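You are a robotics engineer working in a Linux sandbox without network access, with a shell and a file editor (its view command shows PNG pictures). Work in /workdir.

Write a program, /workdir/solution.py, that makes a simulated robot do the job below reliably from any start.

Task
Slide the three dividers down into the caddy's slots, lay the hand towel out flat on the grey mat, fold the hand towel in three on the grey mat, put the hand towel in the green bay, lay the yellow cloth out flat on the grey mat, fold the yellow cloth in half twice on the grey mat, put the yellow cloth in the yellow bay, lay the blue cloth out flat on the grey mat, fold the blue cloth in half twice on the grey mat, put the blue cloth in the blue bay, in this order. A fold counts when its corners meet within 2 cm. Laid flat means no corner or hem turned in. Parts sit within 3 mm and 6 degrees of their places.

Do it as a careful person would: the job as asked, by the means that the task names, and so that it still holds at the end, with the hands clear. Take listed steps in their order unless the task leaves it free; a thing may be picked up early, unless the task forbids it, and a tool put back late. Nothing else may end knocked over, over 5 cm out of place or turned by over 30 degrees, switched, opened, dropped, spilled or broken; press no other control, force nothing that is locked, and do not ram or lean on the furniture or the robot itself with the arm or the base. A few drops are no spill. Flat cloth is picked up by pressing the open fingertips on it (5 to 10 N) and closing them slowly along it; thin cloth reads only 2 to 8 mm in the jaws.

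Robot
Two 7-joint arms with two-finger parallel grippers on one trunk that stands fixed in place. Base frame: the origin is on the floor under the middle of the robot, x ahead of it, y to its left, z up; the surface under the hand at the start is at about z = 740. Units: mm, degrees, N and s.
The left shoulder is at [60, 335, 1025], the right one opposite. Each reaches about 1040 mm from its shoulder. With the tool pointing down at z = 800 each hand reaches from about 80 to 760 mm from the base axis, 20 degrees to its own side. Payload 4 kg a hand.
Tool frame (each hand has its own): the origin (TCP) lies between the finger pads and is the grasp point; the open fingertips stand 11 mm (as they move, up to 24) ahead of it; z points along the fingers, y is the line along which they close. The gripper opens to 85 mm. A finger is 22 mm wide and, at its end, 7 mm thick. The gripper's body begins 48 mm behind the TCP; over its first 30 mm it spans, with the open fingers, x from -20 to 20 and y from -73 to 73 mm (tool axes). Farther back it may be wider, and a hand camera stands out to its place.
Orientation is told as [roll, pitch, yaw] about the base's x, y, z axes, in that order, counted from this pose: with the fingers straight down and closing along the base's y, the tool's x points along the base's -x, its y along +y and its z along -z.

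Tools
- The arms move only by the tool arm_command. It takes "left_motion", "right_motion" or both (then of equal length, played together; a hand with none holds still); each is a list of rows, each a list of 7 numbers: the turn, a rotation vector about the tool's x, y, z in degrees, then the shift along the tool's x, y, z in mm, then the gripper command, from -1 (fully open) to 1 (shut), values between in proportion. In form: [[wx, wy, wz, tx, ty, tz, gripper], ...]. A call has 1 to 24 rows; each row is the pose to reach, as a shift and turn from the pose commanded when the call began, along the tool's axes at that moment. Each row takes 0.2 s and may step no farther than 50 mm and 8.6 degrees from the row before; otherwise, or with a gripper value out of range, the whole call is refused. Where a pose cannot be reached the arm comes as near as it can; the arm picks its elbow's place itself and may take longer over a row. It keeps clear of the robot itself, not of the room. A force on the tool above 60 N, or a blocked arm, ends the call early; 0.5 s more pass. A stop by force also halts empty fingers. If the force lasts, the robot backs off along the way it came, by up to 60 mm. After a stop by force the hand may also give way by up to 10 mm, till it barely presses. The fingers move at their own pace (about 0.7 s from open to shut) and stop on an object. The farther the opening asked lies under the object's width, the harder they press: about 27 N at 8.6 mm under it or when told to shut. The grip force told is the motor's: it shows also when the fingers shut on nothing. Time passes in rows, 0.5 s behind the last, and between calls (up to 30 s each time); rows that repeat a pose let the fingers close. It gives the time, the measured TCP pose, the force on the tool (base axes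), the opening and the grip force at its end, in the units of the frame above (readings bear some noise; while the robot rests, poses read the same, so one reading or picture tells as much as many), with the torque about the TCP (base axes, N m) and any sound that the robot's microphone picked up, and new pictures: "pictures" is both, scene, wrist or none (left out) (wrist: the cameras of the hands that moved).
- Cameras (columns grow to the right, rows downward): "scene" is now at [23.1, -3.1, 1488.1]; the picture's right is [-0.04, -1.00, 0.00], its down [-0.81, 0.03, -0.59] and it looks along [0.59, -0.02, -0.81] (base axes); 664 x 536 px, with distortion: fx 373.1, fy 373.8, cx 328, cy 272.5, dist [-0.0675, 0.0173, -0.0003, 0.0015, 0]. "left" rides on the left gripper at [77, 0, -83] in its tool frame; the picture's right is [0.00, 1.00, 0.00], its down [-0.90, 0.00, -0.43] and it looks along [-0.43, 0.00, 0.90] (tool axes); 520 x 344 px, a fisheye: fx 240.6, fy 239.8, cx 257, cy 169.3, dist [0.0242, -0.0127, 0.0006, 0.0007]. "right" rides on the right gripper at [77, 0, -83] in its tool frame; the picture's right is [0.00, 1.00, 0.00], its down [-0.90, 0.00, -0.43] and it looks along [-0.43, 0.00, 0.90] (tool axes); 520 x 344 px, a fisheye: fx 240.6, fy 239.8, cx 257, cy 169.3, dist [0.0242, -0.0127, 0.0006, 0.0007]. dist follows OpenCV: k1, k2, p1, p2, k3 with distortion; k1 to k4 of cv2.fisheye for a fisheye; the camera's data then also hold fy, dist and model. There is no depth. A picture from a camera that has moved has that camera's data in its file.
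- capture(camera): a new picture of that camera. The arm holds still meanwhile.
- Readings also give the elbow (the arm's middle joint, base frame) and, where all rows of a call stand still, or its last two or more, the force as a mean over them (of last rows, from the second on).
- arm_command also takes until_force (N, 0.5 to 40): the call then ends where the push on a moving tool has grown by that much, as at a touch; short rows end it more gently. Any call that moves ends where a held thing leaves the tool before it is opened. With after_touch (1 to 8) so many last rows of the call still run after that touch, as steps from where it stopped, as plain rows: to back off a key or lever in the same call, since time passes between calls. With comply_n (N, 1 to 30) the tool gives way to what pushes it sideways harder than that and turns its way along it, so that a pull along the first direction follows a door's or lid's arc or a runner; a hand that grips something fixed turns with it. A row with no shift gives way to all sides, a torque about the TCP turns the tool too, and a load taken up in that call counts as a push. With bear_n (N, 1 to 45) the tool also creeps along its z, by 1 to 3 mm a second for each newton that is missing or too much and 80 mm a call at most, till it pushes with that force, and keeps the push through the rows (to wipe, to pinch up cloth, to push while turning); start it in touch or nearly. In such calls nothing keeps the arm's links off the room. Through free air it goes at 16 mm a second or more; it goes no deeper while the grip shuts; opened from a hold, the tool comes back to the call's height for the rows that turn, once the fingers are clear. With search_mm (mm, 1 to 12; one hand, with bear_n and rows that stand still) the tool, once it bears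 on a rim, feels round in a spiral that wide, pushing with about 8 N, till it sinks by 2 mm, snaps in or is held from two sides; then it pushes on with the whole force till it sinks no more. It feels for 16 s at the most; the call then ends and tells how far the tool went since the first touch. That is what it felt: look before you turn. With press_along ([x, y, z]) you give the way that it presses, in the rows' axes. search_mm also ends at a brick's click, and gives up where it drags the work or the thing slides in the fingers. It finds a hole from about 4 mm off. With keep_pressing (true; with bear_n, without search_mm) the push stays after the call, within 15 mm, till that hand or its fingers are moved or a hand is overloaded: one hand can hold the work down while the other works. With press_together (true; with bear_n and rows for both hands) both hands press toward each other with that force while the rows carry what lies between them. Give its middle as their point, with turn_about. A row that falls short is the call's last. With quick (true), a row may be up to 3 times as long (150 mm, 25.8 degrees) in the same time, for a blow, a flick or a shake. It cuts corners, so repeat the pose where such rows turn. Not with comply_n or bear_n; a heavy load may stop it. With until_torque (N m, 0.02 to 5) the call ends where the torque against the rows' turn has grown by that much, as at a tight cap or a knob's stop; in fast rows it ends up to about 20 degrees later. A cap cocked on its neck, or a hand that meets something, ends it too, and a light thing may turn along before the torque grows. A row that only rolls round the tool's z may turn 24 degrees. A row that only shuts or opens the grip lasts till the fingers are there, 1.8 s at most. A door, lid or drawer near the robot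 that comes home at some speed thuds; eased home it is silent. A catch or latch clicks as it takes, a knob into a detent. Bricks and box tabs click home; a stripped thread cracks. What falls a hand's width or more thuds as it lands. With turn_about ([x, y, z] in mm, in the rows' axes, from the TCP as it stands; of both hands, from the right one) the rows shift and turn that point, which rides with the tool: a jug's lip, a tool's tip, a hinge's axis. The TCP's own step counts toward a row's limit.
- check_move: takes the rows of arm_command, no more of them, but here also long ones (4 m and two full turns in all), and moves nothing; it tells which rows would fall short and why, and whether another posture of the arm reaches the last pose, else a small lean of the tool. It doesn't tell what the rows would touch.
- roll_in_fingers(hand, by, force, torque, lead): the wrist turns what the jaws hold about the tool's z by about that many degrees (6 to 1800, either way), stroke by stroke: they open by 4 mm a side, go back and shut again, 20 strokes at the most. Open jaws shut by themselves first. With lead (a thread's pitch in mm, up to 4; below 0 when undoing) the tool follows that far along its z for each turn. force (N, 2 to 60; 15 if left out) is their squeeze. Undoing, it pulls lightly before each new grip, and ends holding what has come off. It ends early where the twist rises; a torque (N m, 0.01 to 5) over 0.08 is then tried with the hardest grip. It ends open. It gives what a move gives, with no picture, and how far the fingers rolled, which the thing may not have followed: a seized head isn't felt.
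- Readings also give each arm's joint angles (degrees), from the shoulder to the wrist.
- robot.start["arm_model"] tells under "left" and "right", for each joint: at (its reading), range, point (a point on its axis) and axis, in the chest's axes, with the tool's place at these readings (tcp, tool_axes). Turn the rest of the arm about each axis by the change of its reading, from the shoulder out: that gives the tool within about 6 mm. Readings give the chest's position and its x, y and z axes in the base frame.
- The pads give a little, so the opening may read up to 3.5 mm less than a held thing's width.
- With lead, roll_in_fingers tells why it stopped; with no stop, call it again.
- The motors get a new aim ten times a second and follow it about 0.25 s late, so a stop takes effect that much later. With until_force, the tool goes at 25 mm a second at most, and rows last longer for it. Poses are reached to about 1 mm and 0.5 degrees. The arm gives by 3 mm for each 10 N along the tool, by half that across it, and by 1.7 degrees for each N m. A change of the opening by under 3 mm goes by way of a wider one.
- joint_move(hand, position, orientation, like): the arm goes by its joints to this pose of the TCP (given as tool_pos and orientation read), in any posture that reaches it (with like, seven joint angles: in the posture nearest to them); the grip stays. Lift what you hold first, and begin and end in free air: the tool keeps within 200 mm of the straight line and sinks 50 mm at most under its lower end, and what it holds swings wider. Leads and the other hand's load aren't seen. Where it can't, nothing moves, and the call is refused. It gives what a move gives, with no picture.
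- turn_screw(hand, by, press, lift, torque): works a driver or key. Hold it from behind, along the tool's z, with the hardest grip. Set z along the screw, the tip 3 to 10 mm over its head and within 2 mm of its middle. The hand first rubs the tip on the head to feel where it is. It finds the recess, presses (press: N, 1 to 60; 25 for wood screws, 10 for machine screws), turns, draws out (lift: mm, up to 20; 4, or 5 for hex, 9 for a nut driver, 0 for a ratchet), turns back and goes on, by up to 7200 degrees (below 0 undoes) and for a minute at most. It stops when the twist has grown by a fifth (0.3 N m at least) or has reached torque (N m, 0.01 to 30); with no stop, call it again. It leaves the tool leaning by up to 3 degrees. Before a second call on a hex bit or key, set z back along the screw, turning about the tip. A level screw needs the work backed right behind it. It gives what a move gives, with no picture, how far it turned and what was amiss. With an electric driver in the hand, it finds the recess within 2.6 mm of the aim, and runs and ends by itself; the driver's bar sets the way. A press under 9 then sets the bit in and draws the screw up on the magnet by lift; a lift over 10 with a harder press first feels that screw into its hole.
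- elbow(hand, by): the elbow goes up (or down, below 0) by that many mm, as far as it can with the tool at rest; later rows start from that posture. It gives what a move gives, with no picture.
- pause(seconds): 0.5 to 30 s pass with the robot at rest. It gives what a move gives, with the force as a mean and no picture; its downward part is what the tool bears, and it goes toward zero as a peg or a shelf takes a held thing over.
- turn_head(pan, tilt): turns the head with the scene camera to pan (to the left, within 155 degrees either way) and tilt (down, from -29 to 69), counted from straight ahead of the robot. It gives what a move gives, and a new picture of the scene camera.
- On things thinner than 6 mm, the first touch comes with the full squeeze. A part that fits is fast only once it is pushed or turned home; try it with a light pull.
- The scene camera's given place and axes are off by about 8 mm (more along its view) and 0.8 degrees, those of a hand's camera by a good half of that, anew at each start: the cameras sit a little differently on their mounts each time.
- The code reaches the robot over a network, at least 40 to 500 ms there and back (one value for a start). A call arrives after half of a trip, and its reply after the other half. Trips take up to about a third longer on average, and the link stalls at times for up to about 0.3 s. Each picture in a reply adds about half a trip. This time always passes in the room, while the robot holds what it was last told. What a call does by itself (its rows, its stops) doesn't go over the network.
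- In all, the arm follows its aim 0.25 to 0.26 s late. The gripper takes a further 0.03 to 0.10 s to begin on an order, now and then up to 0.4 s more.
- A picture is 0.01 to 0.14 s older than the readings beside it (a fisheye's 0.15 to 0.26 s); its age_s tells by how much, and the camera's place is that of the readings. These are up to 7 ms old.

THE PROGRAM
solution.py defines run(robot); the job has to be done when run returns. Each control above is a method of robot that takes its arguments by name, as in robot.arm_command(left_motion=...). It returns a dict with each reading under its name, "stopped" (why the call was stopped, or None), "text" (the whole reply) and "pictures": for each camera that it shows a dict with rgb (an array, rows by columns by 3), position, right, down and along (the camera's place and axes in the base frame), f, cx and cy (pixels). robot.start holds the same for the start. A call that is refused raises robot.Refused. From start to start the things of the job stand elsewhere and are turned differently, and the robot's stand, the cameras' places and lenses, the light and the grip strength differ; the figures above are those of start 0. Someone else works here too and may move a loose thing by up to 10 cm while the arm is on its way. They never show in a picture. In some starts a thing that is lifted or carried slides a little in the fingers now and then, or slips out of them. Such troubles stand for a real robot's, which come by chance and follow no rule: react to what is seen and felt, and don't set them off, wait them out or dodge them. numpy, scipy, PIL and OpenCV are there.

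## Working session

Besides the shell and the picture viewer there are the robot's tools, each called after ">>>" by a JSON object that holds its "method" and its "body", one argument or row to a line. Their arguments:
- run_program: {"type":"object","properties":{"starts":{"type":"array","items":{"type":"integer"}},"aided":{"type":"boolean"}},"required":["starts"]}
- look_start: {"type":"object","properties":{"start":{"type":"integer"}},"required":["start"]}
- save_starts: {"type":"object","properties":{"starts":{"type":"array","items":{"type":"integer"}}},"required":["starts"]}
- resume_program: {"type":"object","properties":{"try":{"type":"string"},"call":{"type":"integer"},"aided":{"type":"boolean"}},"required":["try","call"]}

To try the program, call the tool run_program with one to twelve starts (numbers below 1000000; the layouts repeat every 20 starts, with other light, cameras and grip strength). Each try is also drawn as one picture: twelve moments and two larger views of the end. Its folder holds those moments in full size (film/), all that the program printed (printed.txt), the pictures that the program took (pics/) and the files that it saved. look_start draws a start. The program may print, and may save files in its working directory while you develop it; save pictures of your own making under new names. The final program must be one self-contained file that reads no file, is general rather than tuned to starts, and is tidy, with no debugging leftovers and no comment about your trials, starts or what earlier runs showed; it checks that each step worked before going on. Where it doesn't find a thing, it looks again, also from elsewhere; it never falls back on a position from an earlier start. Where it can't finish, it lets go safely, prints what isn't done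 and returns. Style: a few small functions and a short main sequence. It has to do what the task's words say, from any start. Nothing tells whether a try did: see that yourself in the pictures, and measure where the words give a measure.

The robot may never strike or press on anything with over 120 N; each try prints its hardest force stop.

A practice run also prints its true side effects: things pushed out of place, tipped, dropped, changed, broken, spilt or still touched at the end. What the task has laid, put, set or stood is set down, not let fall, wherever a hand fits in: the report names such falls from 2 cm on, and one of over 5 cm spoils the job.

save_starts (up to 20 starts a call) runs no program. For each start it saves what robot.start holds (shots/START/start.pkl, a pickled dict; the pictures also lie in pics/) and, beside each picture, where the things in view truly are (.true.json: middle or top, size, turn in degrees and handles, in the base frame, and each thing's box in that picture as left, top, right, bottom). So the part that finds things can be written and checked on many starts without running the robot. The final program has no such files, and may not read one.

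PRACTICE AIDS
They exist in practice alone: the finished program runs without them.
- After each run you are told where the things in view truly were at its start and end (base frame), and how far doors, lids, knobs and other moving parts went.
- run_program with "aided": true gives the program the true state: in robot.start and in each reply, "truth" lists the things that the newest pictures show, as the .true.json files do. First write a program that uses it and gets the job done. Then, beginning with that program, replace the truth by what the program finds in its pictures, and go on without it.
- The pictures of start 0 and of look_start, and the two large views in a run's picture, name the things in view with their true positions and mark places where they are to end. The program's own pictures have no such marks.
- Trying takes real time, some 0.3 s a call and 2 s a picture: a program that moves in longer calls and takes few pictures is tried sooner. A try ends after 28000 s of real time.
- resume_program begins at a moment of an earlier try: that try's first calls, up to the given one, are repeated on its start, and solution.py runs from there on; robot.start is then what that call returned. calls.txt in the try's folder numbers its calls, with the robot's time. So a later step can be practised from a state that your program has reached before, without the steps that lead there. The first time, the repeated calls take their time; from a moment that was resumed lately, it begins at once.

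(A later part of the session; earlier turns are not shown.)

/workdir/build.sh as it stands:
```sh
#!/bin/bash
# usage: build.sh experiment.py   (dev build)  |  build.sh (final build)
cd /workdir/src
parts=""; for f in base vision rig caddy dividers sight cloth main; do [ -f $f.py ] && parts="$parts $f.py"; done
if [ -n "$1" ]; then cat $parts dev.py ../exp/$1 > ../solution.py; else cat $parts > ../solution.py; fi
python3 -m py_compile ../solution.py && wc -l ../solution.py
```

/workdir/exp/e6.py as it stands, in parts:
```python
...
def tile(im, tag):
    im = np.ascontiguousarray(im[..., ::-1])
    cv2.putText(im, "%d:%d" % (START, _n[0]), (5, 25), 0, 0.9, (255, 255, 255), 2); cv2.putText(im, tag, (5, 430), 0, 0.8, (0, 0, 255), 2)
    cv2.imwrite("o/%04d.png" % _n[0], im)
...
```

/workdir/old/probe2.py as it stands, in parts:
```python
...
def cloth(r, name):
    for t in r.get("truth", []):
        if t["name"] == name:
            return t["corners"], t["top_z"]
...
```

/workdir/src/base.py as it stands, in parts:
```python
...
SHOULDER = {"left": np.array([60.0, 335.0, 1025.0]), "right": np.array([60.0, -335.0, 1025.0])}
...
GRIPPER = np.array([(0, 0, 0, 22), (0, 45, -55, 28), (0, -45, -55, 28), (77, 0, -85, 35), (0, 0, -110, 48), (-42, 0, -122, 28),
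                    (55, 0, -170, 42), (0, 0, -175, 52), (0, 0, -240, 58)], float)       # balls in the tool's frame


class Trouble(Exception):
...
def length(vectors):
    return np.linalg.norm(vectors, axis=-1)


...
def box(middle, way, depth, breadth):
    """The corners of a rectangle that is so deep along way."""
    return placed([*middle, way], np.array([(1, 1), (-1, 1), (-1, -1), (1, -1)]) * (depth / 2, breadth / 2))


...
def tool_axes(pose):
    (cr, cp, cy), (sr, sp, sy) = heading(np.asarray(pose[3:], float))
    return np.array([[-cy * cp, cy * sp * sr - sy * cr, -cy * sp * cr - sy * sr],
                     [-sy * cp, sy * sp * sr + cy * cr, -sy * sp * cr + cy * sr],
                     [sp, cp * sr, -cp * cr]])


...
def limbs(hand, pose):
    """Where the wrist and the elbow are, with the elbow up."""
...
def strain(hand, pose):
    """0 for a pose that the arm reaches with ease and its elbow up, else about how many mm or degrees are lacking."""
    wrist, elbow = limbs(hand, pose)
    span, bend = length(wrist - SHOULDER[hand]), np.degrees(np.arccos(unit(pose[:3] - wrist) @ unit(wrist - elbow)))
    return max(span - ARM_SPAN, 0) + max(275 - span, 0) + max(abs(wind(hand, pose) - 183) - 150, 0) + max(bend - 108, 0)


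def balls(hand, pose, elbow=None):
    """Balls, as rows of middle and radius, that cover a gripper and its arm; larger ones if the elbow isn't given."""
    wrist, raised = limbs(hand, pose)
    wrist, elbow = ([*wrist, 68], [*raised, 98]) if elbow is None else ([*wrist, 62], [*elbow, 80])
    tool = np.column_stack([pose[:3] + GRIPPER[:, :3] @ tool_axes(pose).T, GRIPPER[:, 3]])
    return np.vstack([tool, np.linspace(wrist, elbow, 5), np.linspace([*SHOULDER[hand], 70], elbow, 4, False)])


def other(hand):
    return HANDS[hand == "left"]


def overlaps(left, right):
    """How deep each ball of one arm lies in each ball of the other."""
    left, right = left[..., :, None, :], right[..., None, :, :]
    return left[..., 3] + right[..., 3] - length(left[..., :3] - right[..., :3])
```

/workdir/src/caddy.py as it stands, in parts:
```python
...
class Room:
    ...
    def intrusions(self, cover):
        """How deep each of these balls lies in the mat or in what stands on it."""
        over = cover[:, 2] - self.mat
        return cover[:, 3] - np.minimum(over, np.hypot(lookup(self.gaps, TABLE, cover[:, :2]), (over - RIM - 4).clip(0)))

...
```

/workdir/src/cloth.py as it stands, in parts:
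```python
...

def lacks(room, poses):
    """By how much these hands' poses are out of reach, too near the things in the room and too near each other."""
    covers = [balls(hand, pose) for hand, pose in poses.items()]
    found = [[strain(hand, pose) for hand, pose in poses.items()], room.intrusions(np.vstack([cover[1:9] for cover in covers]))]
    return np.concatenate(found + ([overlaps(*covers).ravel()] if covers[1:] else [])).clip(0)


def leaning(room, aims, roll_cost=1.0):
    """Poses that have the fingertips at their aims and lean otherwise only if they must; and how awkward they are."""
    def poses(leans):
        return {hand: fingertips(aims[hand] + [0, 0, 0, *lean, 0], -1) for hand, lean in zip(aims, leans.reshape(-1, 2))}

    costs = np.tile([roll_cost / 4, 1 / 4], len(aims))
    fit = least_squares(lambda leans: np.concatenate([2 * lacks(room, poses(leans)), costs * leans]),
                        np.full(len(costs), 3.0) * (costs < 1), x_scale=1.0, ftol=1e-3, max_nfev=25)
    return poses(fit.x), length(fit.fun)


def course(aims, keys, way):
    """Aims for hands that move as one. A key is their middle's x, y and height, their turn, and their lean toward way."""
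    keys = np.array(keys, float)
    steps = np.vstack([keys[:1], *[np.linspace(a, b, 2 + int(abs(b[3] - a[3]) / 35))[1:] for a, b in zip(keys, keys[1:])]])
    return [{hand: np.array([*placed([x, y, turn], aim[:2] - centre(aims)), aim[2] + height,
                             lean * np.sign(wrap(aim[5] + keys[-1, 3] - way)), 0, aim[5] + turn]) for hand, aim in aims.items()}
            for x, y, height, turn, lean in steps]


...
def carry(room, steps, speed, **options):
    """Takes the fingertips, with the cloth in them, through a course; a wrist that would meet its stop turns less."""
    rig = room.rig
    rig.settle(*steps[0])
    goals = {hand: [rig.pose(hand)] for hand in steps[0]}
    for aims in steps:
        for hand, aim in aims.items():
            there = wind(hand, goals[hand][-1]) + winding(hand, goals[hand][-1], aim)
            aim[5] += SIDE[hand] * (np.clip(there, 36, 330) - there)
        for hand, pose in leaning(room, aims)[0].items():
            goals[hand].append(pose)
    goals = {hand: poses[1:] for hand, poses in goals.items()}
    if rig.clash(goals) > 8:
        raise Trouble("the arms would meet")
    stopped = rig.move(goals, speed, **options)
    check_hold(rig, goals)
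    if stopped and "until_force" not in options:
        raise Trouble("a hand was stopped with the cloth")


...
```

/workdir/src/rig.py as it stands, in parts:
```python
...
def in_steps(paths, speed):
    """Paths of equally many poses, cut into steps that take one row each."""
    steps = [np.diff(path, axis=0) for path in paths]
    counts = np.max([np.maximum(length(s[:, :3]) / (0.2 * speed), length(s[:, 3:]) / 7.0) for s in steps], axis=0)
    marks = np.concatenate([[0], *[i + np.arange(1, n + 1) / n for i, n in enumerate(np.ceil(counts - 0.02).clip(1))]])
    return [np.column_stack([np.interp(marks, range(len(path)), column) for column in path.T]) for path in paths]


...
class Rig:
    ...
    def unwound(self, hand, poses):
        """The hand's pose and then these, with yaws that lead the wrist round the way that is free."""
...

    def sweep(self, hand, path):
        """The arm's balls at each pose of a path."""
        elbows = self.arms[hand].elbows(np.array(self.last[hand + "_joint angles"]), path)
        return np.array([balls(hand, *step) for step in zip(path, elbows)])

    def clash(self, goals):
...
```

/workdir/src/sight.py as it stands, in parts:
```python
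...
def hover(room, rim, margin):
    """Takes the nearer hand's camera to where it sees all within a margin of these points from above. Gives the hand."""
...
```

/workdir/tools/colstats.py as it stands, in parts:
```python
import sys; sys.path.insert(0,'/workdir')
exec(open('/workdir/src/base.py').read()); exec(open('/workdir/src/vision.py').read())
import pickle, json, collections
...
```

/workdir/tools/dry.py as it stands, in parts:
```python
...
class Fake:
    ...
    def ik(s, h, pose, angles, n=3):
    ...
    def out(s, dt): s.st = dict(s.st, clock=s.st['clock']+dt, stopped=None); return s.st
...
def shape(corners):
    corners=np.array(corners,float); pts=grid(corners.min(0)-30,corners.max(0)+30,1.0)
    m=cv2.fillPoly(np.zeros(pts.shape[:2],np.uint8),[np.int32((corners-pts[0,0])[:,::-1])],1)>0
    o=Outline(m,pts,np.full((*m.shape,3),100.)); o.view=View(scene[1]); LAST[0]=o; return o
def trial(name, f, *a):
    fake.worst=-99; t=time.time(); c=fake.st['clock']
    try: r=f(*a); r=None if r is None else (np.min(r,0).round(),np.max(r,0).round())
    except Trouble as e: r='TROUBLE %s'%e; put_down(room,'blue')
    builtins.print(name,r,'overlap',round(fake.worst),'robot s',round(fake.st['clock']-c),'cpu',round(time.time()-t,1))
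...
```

```bash
cd /workdir && cat exp/e6.py tools/dry.py /tmp/d1.py /tmp/d2.py
```

```text
RNG = np.random.default_rng(START + 17); SPINE = [0]; CAP = [1250]
class TimeUp(Exception): pass
def tile(im, tag):
    im = np.ascontiguousarray(im[..., ::-1])
    cv2.putText(im, "%d:%d" % (START, _n[0]), (5, 25), 0, 0.9, (255, 255, 255), 2); cv2.putText(im, tag, (5, 430), 0, 0.8, (0, 0, 255), 2)
    cv2.imwrite("o/%04d.png" % _n[0], im)
def flat_tile(view, middle, z, half, tag):
    pts = grid(middle - half, middle + half, 2 * half / 439)
    tile(view.sample(view.rgb, at_height(pts, z))[::-1, ::-1], tag)
def close_top(room, hand, point, tag, height=180, half=100):
    rig = room.rig
    room.reach({hand: rig.overlook(hand, at_height(point, room.mat), height, 180, 8, 10)}, OPEN)
    flat_tile(rig.look(hand), point, room.mat + 12, half, tag)
def close_side(room, point, yaw, tag, height=115):
    rig = room.rig
    room.reach({"left": rig.overlook("left", at_height(point, room.mat), height, yaw, -28, 16)}, OPEN)
    tile(cv2.resize(rig.picture("left")["rgb"][30:250, 150:370], (440, 440), interpolation=cv2.INTER_CUBIC), tag)

def fold_again(room, colour, outline):
    kind = str(RNG.choice(["mid", "two", "roll44", "roll34"], p=[0.27, 0.15, 0.29, 0.29])); TAG[0] = "F2 " + kind
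    SPINE[0] = 180 * kind.startswith("roll")
    if kind == "two":
        return fold_in_half(room, colour, outline, 0, 66, 16)
    if kind == "mid":
        (a, b), depth, breadth = crease(outline, 0, 0.5, 66)
        hang, middle = (depth - 66) / 2 + 12, site(room, 0, depth / 2, breadth)
        keys = slope(middle + (depth / 4 - 33, 0), 0, wrap(-a.outward), hang, hang + 35, 30)
        shift(room, [a._replace(point=(a.point + b.point) / 2)], lambda aims: course(aims, [(*centre(aims), k * hang, 0, 0) for k in (0.6, 1.2)] + keys, 0), 115, force=20)
        return box(middle, 0, depth / 2, breadth)
    hem = float(kind[4:])
    rear_left, rear_right, front_right, front_left = outline.figure(0)
    rear, front = (rear_left + rear_right) / 2, (front_left + front_right) / 2
    way = bearing(front - rear)
    first, last = rear + hem * heading(way), front - hem * heading(way)
    keys = [(*first + (last - first) * k, 14 + length(last - first) * rise, 0, 45 * k) for k, rise in ((0, 0), (0.12, 0.17), (0.3, 0.3), (0.5, 0.34), (0.7, 0.28), (0.88, 0.14), (1, 0.05))]
    shift(room, [at_edge(rear, way + 180, hem)], lambda aims: course(aims, keys, way), 110)
    return box(front - 60 * heading(way), way, 122, 122)

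def stow_square(room, colour, outline):
    brush, flipped, slant = RNG.random() < 0.5, RNG.random() < 0.5, 4.0
    TAG[0] = "S %s %s" % ("brush" if brush else "lean", "flip" if flipped else "nat")
    view = view_bay(room, colour)
    bay, way = placed(room.caddy, BAYS[colour][0]), wrap(room.caddy[2], 90) - 90
    flat_tile(view, bay, room.mat + 14, 130, "empty")
    rear_left, rear_right, front_right, front_left = outline.figure(SPINE[0])
    hang = length(front_left + front_right - rear_left - rear_right) / 2 - 48
    path = ([(-100, hang + 55, 15)] * 2 + [(-100, hang + 22, 15), (-50, hang + 14, 25), (-25, 60, 28), (-5, 36, 28), (13, FLOOR + 18, 26)] if brush else
            [(-50, hang + 55, 45)] * 2 + [(-50, hang + 10, 45), (-28, 56, 40), (-8, 36, 32), (13, FLOOR + 18, 26)])
    def route(aims):
        aim = aims["right"]
        turn = free_turn("right", aim, bay, way + 90 * np.sign(aim[3]) + 180 * flipped)
        back = aim[:2] - 30 * leans_to(aim)
        return course(aims, [(*back, 0.7 * hang, 0, 0), (*back, hang + 55, 0, 0), *[(*bay + s * heading(way), h, turn, lean) for s, h, lean in path]], way)
    shift(room, [at_edge(outline.nearest((front_left + front_right) / 2), bearing(front_left - front_right) - 90, 48, slant)], route, 120, [("right",)], gape=36)

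def is_stowed(room, colour):
    bay = placed(room.caddy, BAYS[colour][0])
    print("STOWED", colour, TAG[0])
    try:
        flat_tile(view_bay(room, colour), bay, room.mat + 14, 190 if colour == "green" else 130, TAG[0])
        print("caddy", room.caddy)
    except Trouble as t:
        print("after stow:", t)
    close_top(room, "right", bay, TAG[0], 230 if colour == "green" else 190, 160 if colour == "green" else 100)
    return True

_view_cloth = view_cloth
def view_cloth(room, colour, rim=None):
    if _clock[0] > CAP[0] + 100 or _clock[0] > CAP[0] and not TAG[0].startswith("F"): raise TimeUp
    o = _view_cloth(room, colour, rim)
    sides, misfit = o.sides(), o.misfit()
    print("SEEN", colour, "after", TAG[0], sides, "misfit", round(misfit, 1), "share", round(o.area / SIZES[colour].prod(), 3), "at", o.middle.round())
    if TAG[0].startswith(("F2", "F3")) and sides[[0, 2]].max() < 150 and (colour == "green" or sides.max() < 160):
        draw(o, TAG[0] + " %d %d" % (sides[[1, 3]].mean(), sides[[0, 2]].mean()))
        if colour == "green":
            close_side(room, o.middle + (105, 0), 180, TAG[0], 130)
        else:
            close_top(room, "left", o.middle, TAG[0])
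            close_side(room, o.middle + (35 if SPINE[0] else -35, 45), -100 if SPINE[0] else -80, TAG[0])
    TAG[0] = "-"
    return o
def tagged(name, tag):
    f = globals()[name]
    def g(*a, **k):
        if TAG[0] == "-": TAG[0] = tag
        return f(*a, **k)
    globals()[name] = g
tagged("spread", "spread"); tagged("fold_in_half", "F1"); tagged("fold_in_three", "F3"); tagged("stow_towel", "S towel")
_view_bay = view_bay
def view_bay(room, colour):
    v = _view_bay(room, colour)
    if colour == "green" and room.rig.last and TAG[0] == "S towel" and not getattr(room, "emptied", 0):
        room.emptied = 1; flat_tile(v, placed(room.caddy, BAYS[colour][0]), room.mat + 14, 190, "empty")
    return v

def dev(robot, room=None):
    if room is None:
        room = Room(Rig(robot)); room.survey(); save_state(room, "survey")
        try:
            for slot in SLOTS: fit_divider(room, slot)
        except Trouble as t:
            print("DIVIDERS FAILED", t)
        print("DIVIDERS DONE")
        room.park(*HANDS)
    order = ["green", "yellow", "blue"]; order = order[START % 3:] + order[:START % 3]
    try:
        for colour in order:
            TAG[0] = "-"
            try: put_away(room, colour)
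            except Trouble as t: print("GAVE UP", colour, t)
    except TimeUp:
        print("time up")
    put_down(room, "blue"); room.park(*HANDS); room.rig.picture("scene")
# kinematic dry run with predicted elbows and synthetic outlines: finds coding errors, awkward plans and arm clashes
import sys, os, pickle, glob, time, numpy as np
os.makedirs('/tmp/dry_start208', exist_ok=True); os.chdir('/tmp/dry_start208')
exec(open('/workdir/solution.py').read().replace('def run(', 'def run_('))
def raw(run, n): return pickle.load(open('/workdir/runs/%s/v/%04d.pkl'%(run,n),'rb'))
ST = pickle.load(open(glob.glob('/workdir/shots/*/start.pkl')[0],'rb'))
class Fake:
    Refused = KeyError
    def __init__(s):
        s.st = dict(ST); s.start = s.st; s.st['text']='clock'; s.worst = -99; s.low = 99
        s.arms = {h: Arm(ST['arm_model'][h], ST['chest position']) for h in HANDS}
    def pose(s, h): return np.array([*s.st[h+'_tool_pos'],*s.st[h+'_orientation']])
    def ik(s, h, pose, angles, n=3):
        a = s.arms[h]
        for _ in range(n):
            frames=[np.eye(3)]
            for turn in Rotation.from_rotvec(a.axes*(angles-a.zero)[:,None],degrees=True).as_matrix(): frames.append(frames[-1]@turn)
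            points=np.einsum("nij,nj->ni",frames,a.links).cumsum(0); axes=np.einsum("nij,nj->ni",frames[:-1],a.axes)
            rates=np.vstack([np.cross(axes,points[-1]-points[:-1]).T/300,axes.T])
            error=np.array([*(pose[:3]-points[-1])/300,*Rotation.from_matrix(tool_axes(pose)@(frames[-1]@a.tool).T).as_rotvec()])
            angles=angles+np.degrees(rates.T@np.linalg.solve(rates@rates.T+2e-3*np.eye(6),error)).clip(-12,12); angles=np.clip(angles,*a.stops)
        s.st[h+'_joint angles']=list(angles); s.st[h+'_elbow']=list(points[3]); s.st[h+'_tool_pos']=list(pose[:3]); s.st[h+'_orientation']=list(wrap(pose[3:]))
        if abs(angles[6])>172 or 300*length(error[:3])>12: print('DRY limit', h, pose.round(), angles.round(), round(300*length(error[:3])))
    def out(s, dt): s.st = dict(s.st, clock=s.st['clock']+dt, stopped=None); return s.st
    def joint_move(s, hand, position, orientation, like):
        s.ik(hand, np.array([*position,*orientation]), np.array(like), 30); return s.out(4)
    def arm_command(s, **k):
        hs=[h for h in HANDS if h+'_motion' in k]; p0={h:s.pose(h) for h in hs}; n=len(k[hs[0]+'_motion']); assert n<=24
        if k.get('until_force')==2: n=min(n,2)
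        for i in range(n):
            for h in hs:
                r=np.array(k[h+'_motion'][i]); A=tool_axes(p0[h])
                R=A@Rotation.from_rotvec(r[:3],degrees=True).as_matrix()@np.diag([-1,1,-1])
                s.ik(h,np.array([*(p0[h][:3]+A@r[3:6]),*Rotation.from_matrix(R).as_euler('xyz',degrees=True)]),np.array(s.st[h+'_joint angles']))
                s.st[h+'_width']=max(3,(1-r[6])*42.5)
            s.worst=max(s.worst,overlaps(*[balls(h,s.pose(h),np.array(s.st[h+'_elbow'])) for h in HANDS]).max())
        return s.out(0.2*n+0.8)
    def elbow(s,hand,by):
        pose=s.pose(hand); like=[-SIDE[hand]*bearing(pose[:2]-SHOULDER[hand][:2])-10,35,-12,85,5,60,185-wind(hand,pose)]
        s.ik(hand,pose,np.array(like),30); return s.out(2)
    def pause(s,**k): return s.out(1)
    def turn_head(s,**k): return s.out(1)
fake=Fake(); room=load_state(Spy(fake),'/workdir/runs/010_start208/state_survey.pkl'); rig=room.rig
scene=raw('010_start208',3) if raw('010_start208',3)[0]=='scene' else None
nums=sorted(int(f[-8:-4]) for f in glob.glob('/workdir/runs/010_start208/v/*.pkl'))
scene=next(raw('010_start208',n) for n in nums if raw('010_start208',n)[0]=='scene')
Rig.picture=lambda self,camera: scene[1]
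room.map_mat(View(scene[1])); room.sure=True; room.sight_caddy=lambda hand: View(scene[1])
def shape(corners):
    corners=np.array(corners,float); pts=grid(corners.min(0)-30,corners.max(0)+30,1.0)
    m=cv2.fillPoly(np.zeros(pts.shape[:2],np.uint8),[np.int32((corners-pts[0,0])[:,::-1])],1)>0
    o=Outline(m,pts,np.full((*m.shape,3),100.)); o.view=View(scene[1]); LAST[0]=o; return o
def trial(name, f, *a):
    fake.worst=-99; t=time.time(); c=fake.st['clock']
    try: r=f(*a); r=None if r is None else (np.min(r,0).round(),np.max(r,0).round())
    except Trouble as e: r='TROUBLE %s'%e; put_down(room,'blue')
    builtins.print(name,r,'overlap',round(fake.worst),'robot s',round(fake.st['clock']-c),'cpu',round(time.time()-t,1))
names=['tcp','g+','g-','cam','body','conn','b2','b3','b4','wr','f1','f2','f3','elb','sh','u1','u2','u3']
def _c2(self, goals):
    paths = dict(zip(goals, in_steps([self.unwound(hand, poses) for hand, poses in goals.items()], 240)))
    B=[self.sweep(hand, paths.get(hand, [self.pose(hand)])) for hand in HANDS]; o=overlaps(*B); k,i,j=np.unravel_index(o.argmax(),o.shape)
    if o.max()>0 and len(goals)==2:
        P=[paths[h][k] for h in HANDS]
        builtins.print('   clash',round(o.max()),'step',k,'of',len(o),names[i],names[j],P[0].round(),P[1].round(),'drift',[(b[k,13,:3]-limbs(h,p)[1]).round() for h,p,b in zip(HANDS,P,B)],'drift0',[round(length(b[0,13,:3]-limbs(h,paths[h][0])[1])) for h,b in zip(HANDS,B)])
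    return _clash(self, goals)
Rig.clash=_c2
room.park(*HANDS)
exec(open(sys.argv[1]).read())
def seen(c):
    o=shape(c); hover(room,o.rim,30); return o
for turn in (0,8):
    trial('three',fold_in_three,room,'green',seen(box((405,262),90+turn,346,246)))
    trial('stow towel',stow_towel,room,'green',seen(box((405,177),90+turn,116,246)))
    trial('half',fold_in_half,room,'blue',seen(box((405,212),turn,245,245)))
for i in range(8):
    trial('again',fold_again,room,'blue',seen(box((405,150),i-3,245,122))); builtins.print(TAG[0])
    trial('stow',stow_square,room,['blue','yellow'][i%2],seen(box((465 if SPINE[0] else 405,150),i-3,120,120))); builtins.print(TAG[0])
for i in range(6):
    trial('spread flat',spread,room,'blue',seen(box((405,212),3*i,245,245)))
for i in range(4):
    trial('spread towel',spread,room,'green',seen(box((405,262),90*i,346,246)))
trial('folded',spread,room,'blue',seen(box((405,150),0,245,122)))
trial('tri',spread,room,'blue',seen([(400,560),(300,380),(400,230),(470,390)]))
trial('heap',spread,room,'yellow',seen([(700,-350),(800,-330),(810,-240),(720,-230)]))
trial('heap',spread,room,'green',seen([(640,0),(800,-30),(810,140),(680,130)]))
def seen(c):
    o=shape(c); hover(room,o.rim,30); return o
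for turn in (0,8,-8,4):
    trial('three',fold_in_three,room,'green',seen(box((405,262),90+turn,346,246)))
    trial('half',fold_in_half,room,'blue',seen(box((405,250),turn,245,245)))
for i in range(8):
    trial('spread flat',spread,room,'blue',seen(box((405,250),3*i-9,245,245)))
for i in range(4):
    trial('spread towel',spread,room,'green',seen(box((405,300),3*i,246,346)))
```

```bash
cd /workdir && python3 - <<'E'
import re
def sub(f,a,b):
    s=open(f).read(); assert a in s,(f,a); open(f,'w').write(s.replace(a,b))
sub('src/base.py','''def balls(hand, pose, elbow=None):
    """Balls, as rows of middle and radius, that cover a gripper and its arm; larger ones if the elbow isn't given."""
    wrist, raised = limbs(hand, pose)
    wrist, elbow = ([*wrist, 68], [*raised, 98]) if elbow is None else ([*wrist, 62], [*elbow, 80])
    tool = np.column_stack([pose[:3] + GRIPPER[:, :3] @ tool_axes(pose).T, GRIPPER[:, 3]])
    return np.vstack([tool, np.linspace(wrist, elbow, 5), np.linspace([*SHOULDER[hand], 70], elbow, 4, False)])
''','''def balls(hand, pose, drift=None):
    """Balls, as rows of middle and radius, that cover a gripper and its arm; larger ones if the elbow's drift isn't known."""
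    wrist, elbow = limbs(hand, pose)
    elbow, radii = (elbow, FOREARM_RADII + np.linspace(0, 24, 7)) if drift is None else (elbow + drift, FOREARM_RADII)
    return np.vstack([np.column_stack([pose[:3] + GRIPPER[:, :3] @ tool_axes(pose).T, GRIPPER[:, 3]]),
                      np.column_stack([np.linspace(wrist, elbow, 7), radii]),
                      np.linspace([*SHOULDER[hand], 70], [*elbow, radii[-1]], 4, False)])
''')
sub('src/base.py','''# balls in the tool's frame
''','''# balls in the tool's frame
FOREARM_RADII = np.array([62, 59, 58, 58, 60, 68, 80])
''')
sub('src/rig.py','''    def sweep(self, hand, path):
        """The arm's balls at each pose of a path."""
        elbows = self.arms[hand].elbows(np.array(self.last[hand + "_joint angles"]), path)
        return np.array([balls(hand, *step) for step in zip(path, elbows)])
''','''    def drifts(self, hand, path):
        """How far the elbow will be from its highest place at each pose of a path."""
        elbows = self.arms[hand].elbows(np.array(self.last[hand + "_joint angles"]), path)
        return [elbow - limbs(hand, pose)[1] for pose, elbow in zip(path, elbows)]

    def sweep(self, hand, path):
        """The arm's balls at each pose of a path."""
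        return np.array([balls(hand, *step) for step in zip(path, self.drifts(hand, path))])
''')
sub('src/cloth.py','''def lacks(room, poses):
    """By how much these hands' poses are out of reach, too near the things in the room and too near each other."""
    covers = [balls(hand, pose) for hand, pose in poses.items()]
    found = [[strain(hand, pose) for hand, pose in poses.items()], room.intrusions(np.vstack([cover[1:9] for cover in covers]))]
    return np.concatenate(found + ([overlaps(*covers).ravel()] if covers[1:] else [])).clip(0)


def leaning(room, aims, roll_cost=1.0):''','''def lacks(room, poses, drifts):
    """By how much these hands' poses are out of reach, too near the things in the room and too near each other."""
    covers = [balls(hand, pose, drifts and drifts[hand]) for hand, pose in poses.items()]
    found = [[strain(hand, pose) for hand, pose in poses.items()], room.intrusions(np.vstack([cover[1:9] for cover in covers]))]
    return np.concatenate(found + ([(overlaps(*covers) + 1.5 * (covers[0][:, 3:] // 10)).ravel()] if covers[1:] else [])).clip(0)


def leaning(room, aims, roll_cost=1.0, drifts=None):''')
sub('src/cloth.py','overlaps(*covers) + 1.5 * (covers[0][:, 3:] // 10)','overlaps(*covers) + covers[0][:, 3:] / 7')
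sub('src/cloth.py','lacks(room, poses(leans)), costs','lacks(room, poses(leans), drifts), costs')
sub('src/cloth.py','''        for hand, pose in leaning(room, aims)[0].items():
            goals[hand].append(pose)
''','''        drifts = {hand: rig.drifts(hand, *in_steps([rig.unwound(hand, [*goals[hand], pose])], 240))[-1]
                  for hand, pose in leaning(room, aims)[0].items()}
        for hand, pose in leaning(room, aims, drifts=drifts)[0].items():
            goals[hand].append(pose)
''')
sub('src/cloth.py','int(abs(b[3] - a[3]) / 35)','int(abs(b[3] - a[3]) / 25)')
sub('tools/dry.py',"balls(h,s.pose(h),np.array(s.st[h+'_elbow']))","balls(h,s.pose(h),np.array(s.st[h+'_elbow'])-limbs(h,s.pose(h))[1])")
sub('tools/dry.py',"'wr','f1','f2','f3','elb'","'wr','f1','f2','f3','f4','f5','elb'")
s=open('tools/dry.py').read().replace("b[k,13,:3]","b[k,15,:3]").replace("b[0,13,:3]","b[0,15,:3]")
s=s.replace("""        s.ik(hand,pose,np.array(like),30); return s.out(2)""","""        now=np.array(s.st[hand+'_joint angles']); d=length(np.array(s.st[hand+'_elbow'])-limbs(hand,pose)[1]); s.ik(hand,pose,np.array(like),30)
        good=np.array(s.st[hand+'_joint angles']); s.ik(hand,pose,good+(now-good)*min(55/d,1),10); return s.out(2)""")
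open('tools/dry.py','w').write(s)
E
./build.sh e6.py && time python3 tools/dry.py /tmp/d2.py; grep -c limit /tmp/dry_start208/log.txt
```

```text
1771 ../solution.py
three (array([282., 162.]), array([528., 278.])) overlap -6 robot s 32 cpu 3.7
half (array([282., 129.]), array([528., 251.])) overlap -9 robot s 24 cpu 3.6
three (array([282., 162.]), array([528., 278.])) overlap -2 robot s 28 cpu 4.1
half (array([283., 129.]), array([527., 251.])) overlap -6 robot s 24 cpu 4.0
three (array([282., 162.]), array([528., 278.])) overlap -4 robot s 31 cpu 5.2
half (array([283., 129.]), array([527., 251.])) overlap 8 robot s 26 cpu 4.1
three (array([282., 162.]), array([528., 278.])) overlap -6 robot s 30 cpu 4.3
half (array([283., 129.]), array([527., 251.])) overlap -5 robot s 26 cpu 3.6
   clash 3 step 16 of 32 cam cam [305. 441. 999. -10.   4. 165.] [499. 380. 996.  31.  -5. -15.] drift [array([-5., 13., -1.]), array([ 40., -23.,  -5.])] drift0 [14, 48]
spread flat (array([282., 127.]), array([528., 372.])) overlap 3 robot s 30 cpu 7.7
spread flat (array([282., 127.]), array([528., 372.])) overlap -2 robot s 31 cpu 7.7
spread flat (array([282., 127.]), array([528., 372.])) overlap -8 robot s 28 cpu 8.7
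spread flat (array([282., 127.]), array([528., 372.])) overlap -6 robot s 30 cpu 8.9
spread flat (array([282., 127.]), array([528., 372.])) overlap -19 robot s 33 cpu 8.5
spread flat (array([282., 127.]), array([528., 372.])) overlap -19 robot s 33 cpu 8.6
spread flat (array([282., 127.]), array([528., 372.])) overlap -19 robot s 33 cpu 7.8
spread flat (array([282., 127.]), array([528., 372.])) overlap -19 robot s 33 cpu 10.5
spread towel (array([282., 131.]), array([528., 469.])) overlap -99 robot s 25 cpu 4.1
spread towel (array([282., 132.]), array([528., 478.])) overlap -5 robot s 33 cpu 7.6
spread towel (array([282., 131.]), array([528., 469.])) overlap -99 robot s 27 cpu 5.1
spread towel (array([282., 132.]), array([528., 478.])) overlap -3 robot s 31 cpu 7.5
12
real	2m17.211s
user	2m15.532s
sys	0m0.602s
```

```bash
cd /workdir && grep limit /tmp/dry_start208/log.txt | cut -c1-150; cat > /tmp/d3.py <<'E'
def seen(c):
    o=shape(c); hover(room,o.rim,30); return o
import cProfile, pstats
pr=cProfile.Profile(); pr.enable()
trial('half',fold_in_half,room,'blue',seen(box((405,250),0,245,245)))
trial('spread flat',spread,room,'blue',seen(box((405,250),3,245,245)))
pr.disable(); pstats.Stats(pr).sort_stats('cumtime').print_stats(32)
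E
python3 tools/dry.py /tmp/d3.py | cut -c1-140
```

```text
[56 130s r19] DRY limit left [384. 378. 965.   0.   5. 176.] [101. -12. 103. 120.  14.  53.  -1.] 13
[240 587s r114] DRY limit right [514. 142. 868. -29.  11. -90.] [ 36.  84. -29.   2.   2. 117.  50.] 51
[241 589s r115] DRY limit right [514. 142. 868. -29.  11. -90.] [ 36.  84. -29.   2.   2. 117.  50.] 50
[241 589s r115] DRY limit right [514. 142. 868. -29.  11. -90.] [ 36.  84. -29.   2.   2. 117.  50.] 50
[241 589s r115] DRY limit right [514. 142. 868. -29.  11. -90.] [ 36.  84. -29.   2.   2. 117.  50.] 50
[241 589s r115] DRY limit right [514. 142. 868. -29.  11. -90.] [ 36.  84. -28.   2.   2. 117.  50.] 50
[241 589s r115] DRY limit right [514. 142. 868. -29.  11. -90.] [ 36.  84. -28.   2.   2. 117.  50.] 50
[269 654s r128] DRY limit right [511. 142. 848. -29.  11. -90.] [ 35.  84. -31.   2.   4. 113.  51.] 12
[269 654s r128] DRY limit right [514. 142. 868. -29.  11. -90.] [ 36.  84. -31.   2.   4. 117.  50.] 52
[270 656s r128] DRY limit right [514. 142. 868. -29.  11. -90.] [ 36.  84. -31.   2.   4. 117.  50.] 51
[270 656s r128] DRY limit right [514. 142. 868. -29.  11. -90.] [ 36.  84. -31.   2.   4. 117.  50.] 51
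[270 656s r128] DRY limit right [514. 142. 868. -29.  11. -90.] [ 36.  84. -30.   2.   4. 117.  50.] 51
half (array([282., 129.]), array([528., 251.])) overlap -17 robot s 28 cpu 5.3
spread flat (array([282., 127.]), array([528., 372.])) overlap -19 robot s 33 cpu 9.2
         3720804 function calls (3720002 primitive calls) in 15.610 seconds

   Ordered by: cumulative time
   List reduced from 569 to 32 due to restriction <32>

   ncalls  tottime  percall  cumtime  percall filename:lineno(function)
        2    0.000    0.000   14.571    7.286 /workdir/tools/dry.py:54(trial)
        2    0.000    0.000   14.569    7.285 <string>:1742(g)
      120    0.006    0.000    9.257    0.077 <string>:1196(leaning)
        1    0.000    0.000    9.231    9.231 <string>:1428(spread)
     3878    0.070    0.000    7.818    0.002 <string>:1202(<lambda>)
     3878    0.218    0.000    7.225    0.002 <string>:1189(lacks)
        3    0.009    0.003    6.389    2.130 <string>:1234(plan)
        4    0.004    0.001    5.764    1.441 <string>:1277(carry)
        1    0.000    0.000    5.338    5.338 <string>:1470(fold_in_half)
        2    0.000    0.000    5.332    2.666 <string>:1299(lay)
        1    0.000    0.000    5.329    5.329 <string>:1308(shift)
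       39    0.000    0.000    4.412    0.113 {built-in method builtins.sum}
       66    0.001    0.000    4.411    0.067 <string>:1249(<genexpr>)
     8906    0.557    0.000    4.273    0.000 <string>:119(balls)
        1    0.000    0.000    3.368    3.368 <string>:1375(spread_by_two)
      100    0.009    0.000    3.094    0.031 <string>:358(drifts)
      100    0.973    0.010    2.901    0.029 <string>:275(elbows)
    18713    0.875    0.000    2.861    0.000 <string>:102(limbs)
        2    0.000    0.000    2.173    1.087 <string>:1630(pinch)
        4    0.000    0.000    2.169    0.542 <string>:598(reach)
```

```bash
cd /workdir && python3 - <<'E'
def sub(f,a,b):
    s=open(f).read(); assert a in s,(f,a); open(f,'w').write(s.replace(a,b))
sub('src/cloth.py','''    costs = np.tile([roll_cost / 4, 1 / 4], len(aims))
''','''    costs = np.tile([roll_cost / 4, 1 / 4], len(aims))
    if not lacks(room, poses(0 * costs), drifts).any():
        return poses(0 * costs), 0.0
''')
sub('src/cloth.py','x_scale=1.0, ftol=1e-3, max_nfev=25','x_scale=1.0, ftol=1e-2, max_nfev=20')
E
./build.sh e6.py && time python3 tools/dry.py /tmp/d1.py | cut -c1-200; grep -c limit /tmp/dry_start208/log.txt
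```

```text
1773 ../solution.py
three (array([282., 162.]), array([528., 278.])) overlap -6 robot s 32 cpu 3.3
stow towel None overlap -15 robot s 31 cpu 2.4
half (array([282., 129.]), array([528., 251.])) overlap -2 robot s 26 cpu 3.1
three (array([282., 162.]), array([528., 278.])) overlap -6 robot s 30 cpu 3.9
stow towel None overlap -21 robot s 29 cpu 2.1
half (array([283., 129.]), array([527., 251.])) overlap -7 robot s 26 cpu 3.0
again (array([403.,  82.]), array([531., 210.])) overlap -99 robot s 21 cpu 0.8
F2 roll44
stow None overlap -99 robot s 26 cpu 1.1
S brush nat
again (array([344., 129.]), array([466., 251.])) overlap -99 robot s 20 cpu 0.6
F2 mid
stow None overlap -99 robot s 35 cpu 1.4
S lean nat
again (array([344., 129.]), array([466., 251.])) overlap -2 robot s 29 cpu 4.3
F2 two
stow None overlap -99 robot s 26 cpu 1.5
S lean flip
again (array([406.,  89.]), array([528., 211.])) overlap -99 robot s 17 cpu 0.8
F2 roll34
stow None overlap -99 robot s 32 cpu 1.9
S lean flip
again (array([344., 129.]), array([466., 251.])) overlap -99 robot s 20 cpu 0.9
F2 mid
stow None overlap -99 robot s 30 cpu 1.6
S brush nat
again (array([344., 129.]), array([466., 251.])) overlap -2 robot s 30 cpu 6.7
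F2 two
stow None overlap -99 robot s 34 cpu 1.8
S lean nat
again (array([403.,  89.]), array([531., 217.])) overlap -99 robot s 17 cpu 0.6
F2 roll34
stow None overlap -99 robot s 26 cpu 1.2
S lean nat
again (array([344., 129.]), array([466., 251.])) overlap -99 robot s 20 cpu 0.9
F2 mid
stow None overlap -99 robot s 33 cpu 1.7
S lean flip
spread flat (array([282., 127.]), array([528., 372.])) overlap -19 robot s 33 cpu 4.9
   clash 3 step 5 of 12 f3 wr [ 494.  291.  982.    2.    1. -164.] [310. 237. 982.   3.   1.  16.] drift [array([-1., 10.,  0.]), array([ 75., -26., -15.])] drift0 [30, 65]
spread flat (array([282., 127.]), array([528., 372.])) overlap 3 robot s 31 cpu 7.6
   clash 2 step 5 of 11 f3 wr [ 490.  295.  982.    2.    2. -162.] [309. 232. 982.   6.   0.  18.] drift [array([ -3., -29.,  -0.]), array([ 80., -29., -17.])] drift0 [19, 67]
spread flat (array([282., 127.]), array([528., 372.])) overlap 2 robot s 31 cpu 7.2
spread flat (array([282., 127.]), array([528., 372.])) overlap -2 robot s 35 cpu 6.7
spread flat (array([282., 127.]), array([528., 372.])) overlap -3 robot s 35 cpu 8.8
spread flat (array([282., 127.]), array([528., 372.])) overlap -19 robot s 34 cpu 7.2
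spread towel (array([282., 132.]), array([528., 478.])) overlap -5 robot s 30 cpu 6.4
spread towel (array([282., 131.]), array([528., 469.])) overlap -99 robot s 25 cpu 3.1
spread towel (array([282., 132.]), array([528., 478.])) overlap -6 robot s 31 cpu 7.5
   clash 4 step 8 of 29 f4 wr [ 505.  464. 1101.  -15.    1. -169.] [ 306.  417. 1097.   36.   -0.   11.] drift [array([  6., -38.,  -3.]), array([ 44., -16.,  -5.])] drift0 [31, 53]
spread towel (array([282., 132.]), array([528., 478.])) overlap 3 robot s 32 cpu 5.1
folded (array([315., 222.]), array([495., 568.])) overlap -99 robot s 29 cpu 1.4
tri (array([315., 222.]), array([495., 568.])) overlap -99 robot s 24 cpu 1.9
heap (array([315., 164.]), array([495., 510.])) overlap -33 robot s 30 cpu 3.1
heap (array([315., 185.]), array([495., 610.])) overlap -99 robot s 34 cpu 3.6
16
real	2m16.979s
user	2m16.007s
sys	0m0.921s
```

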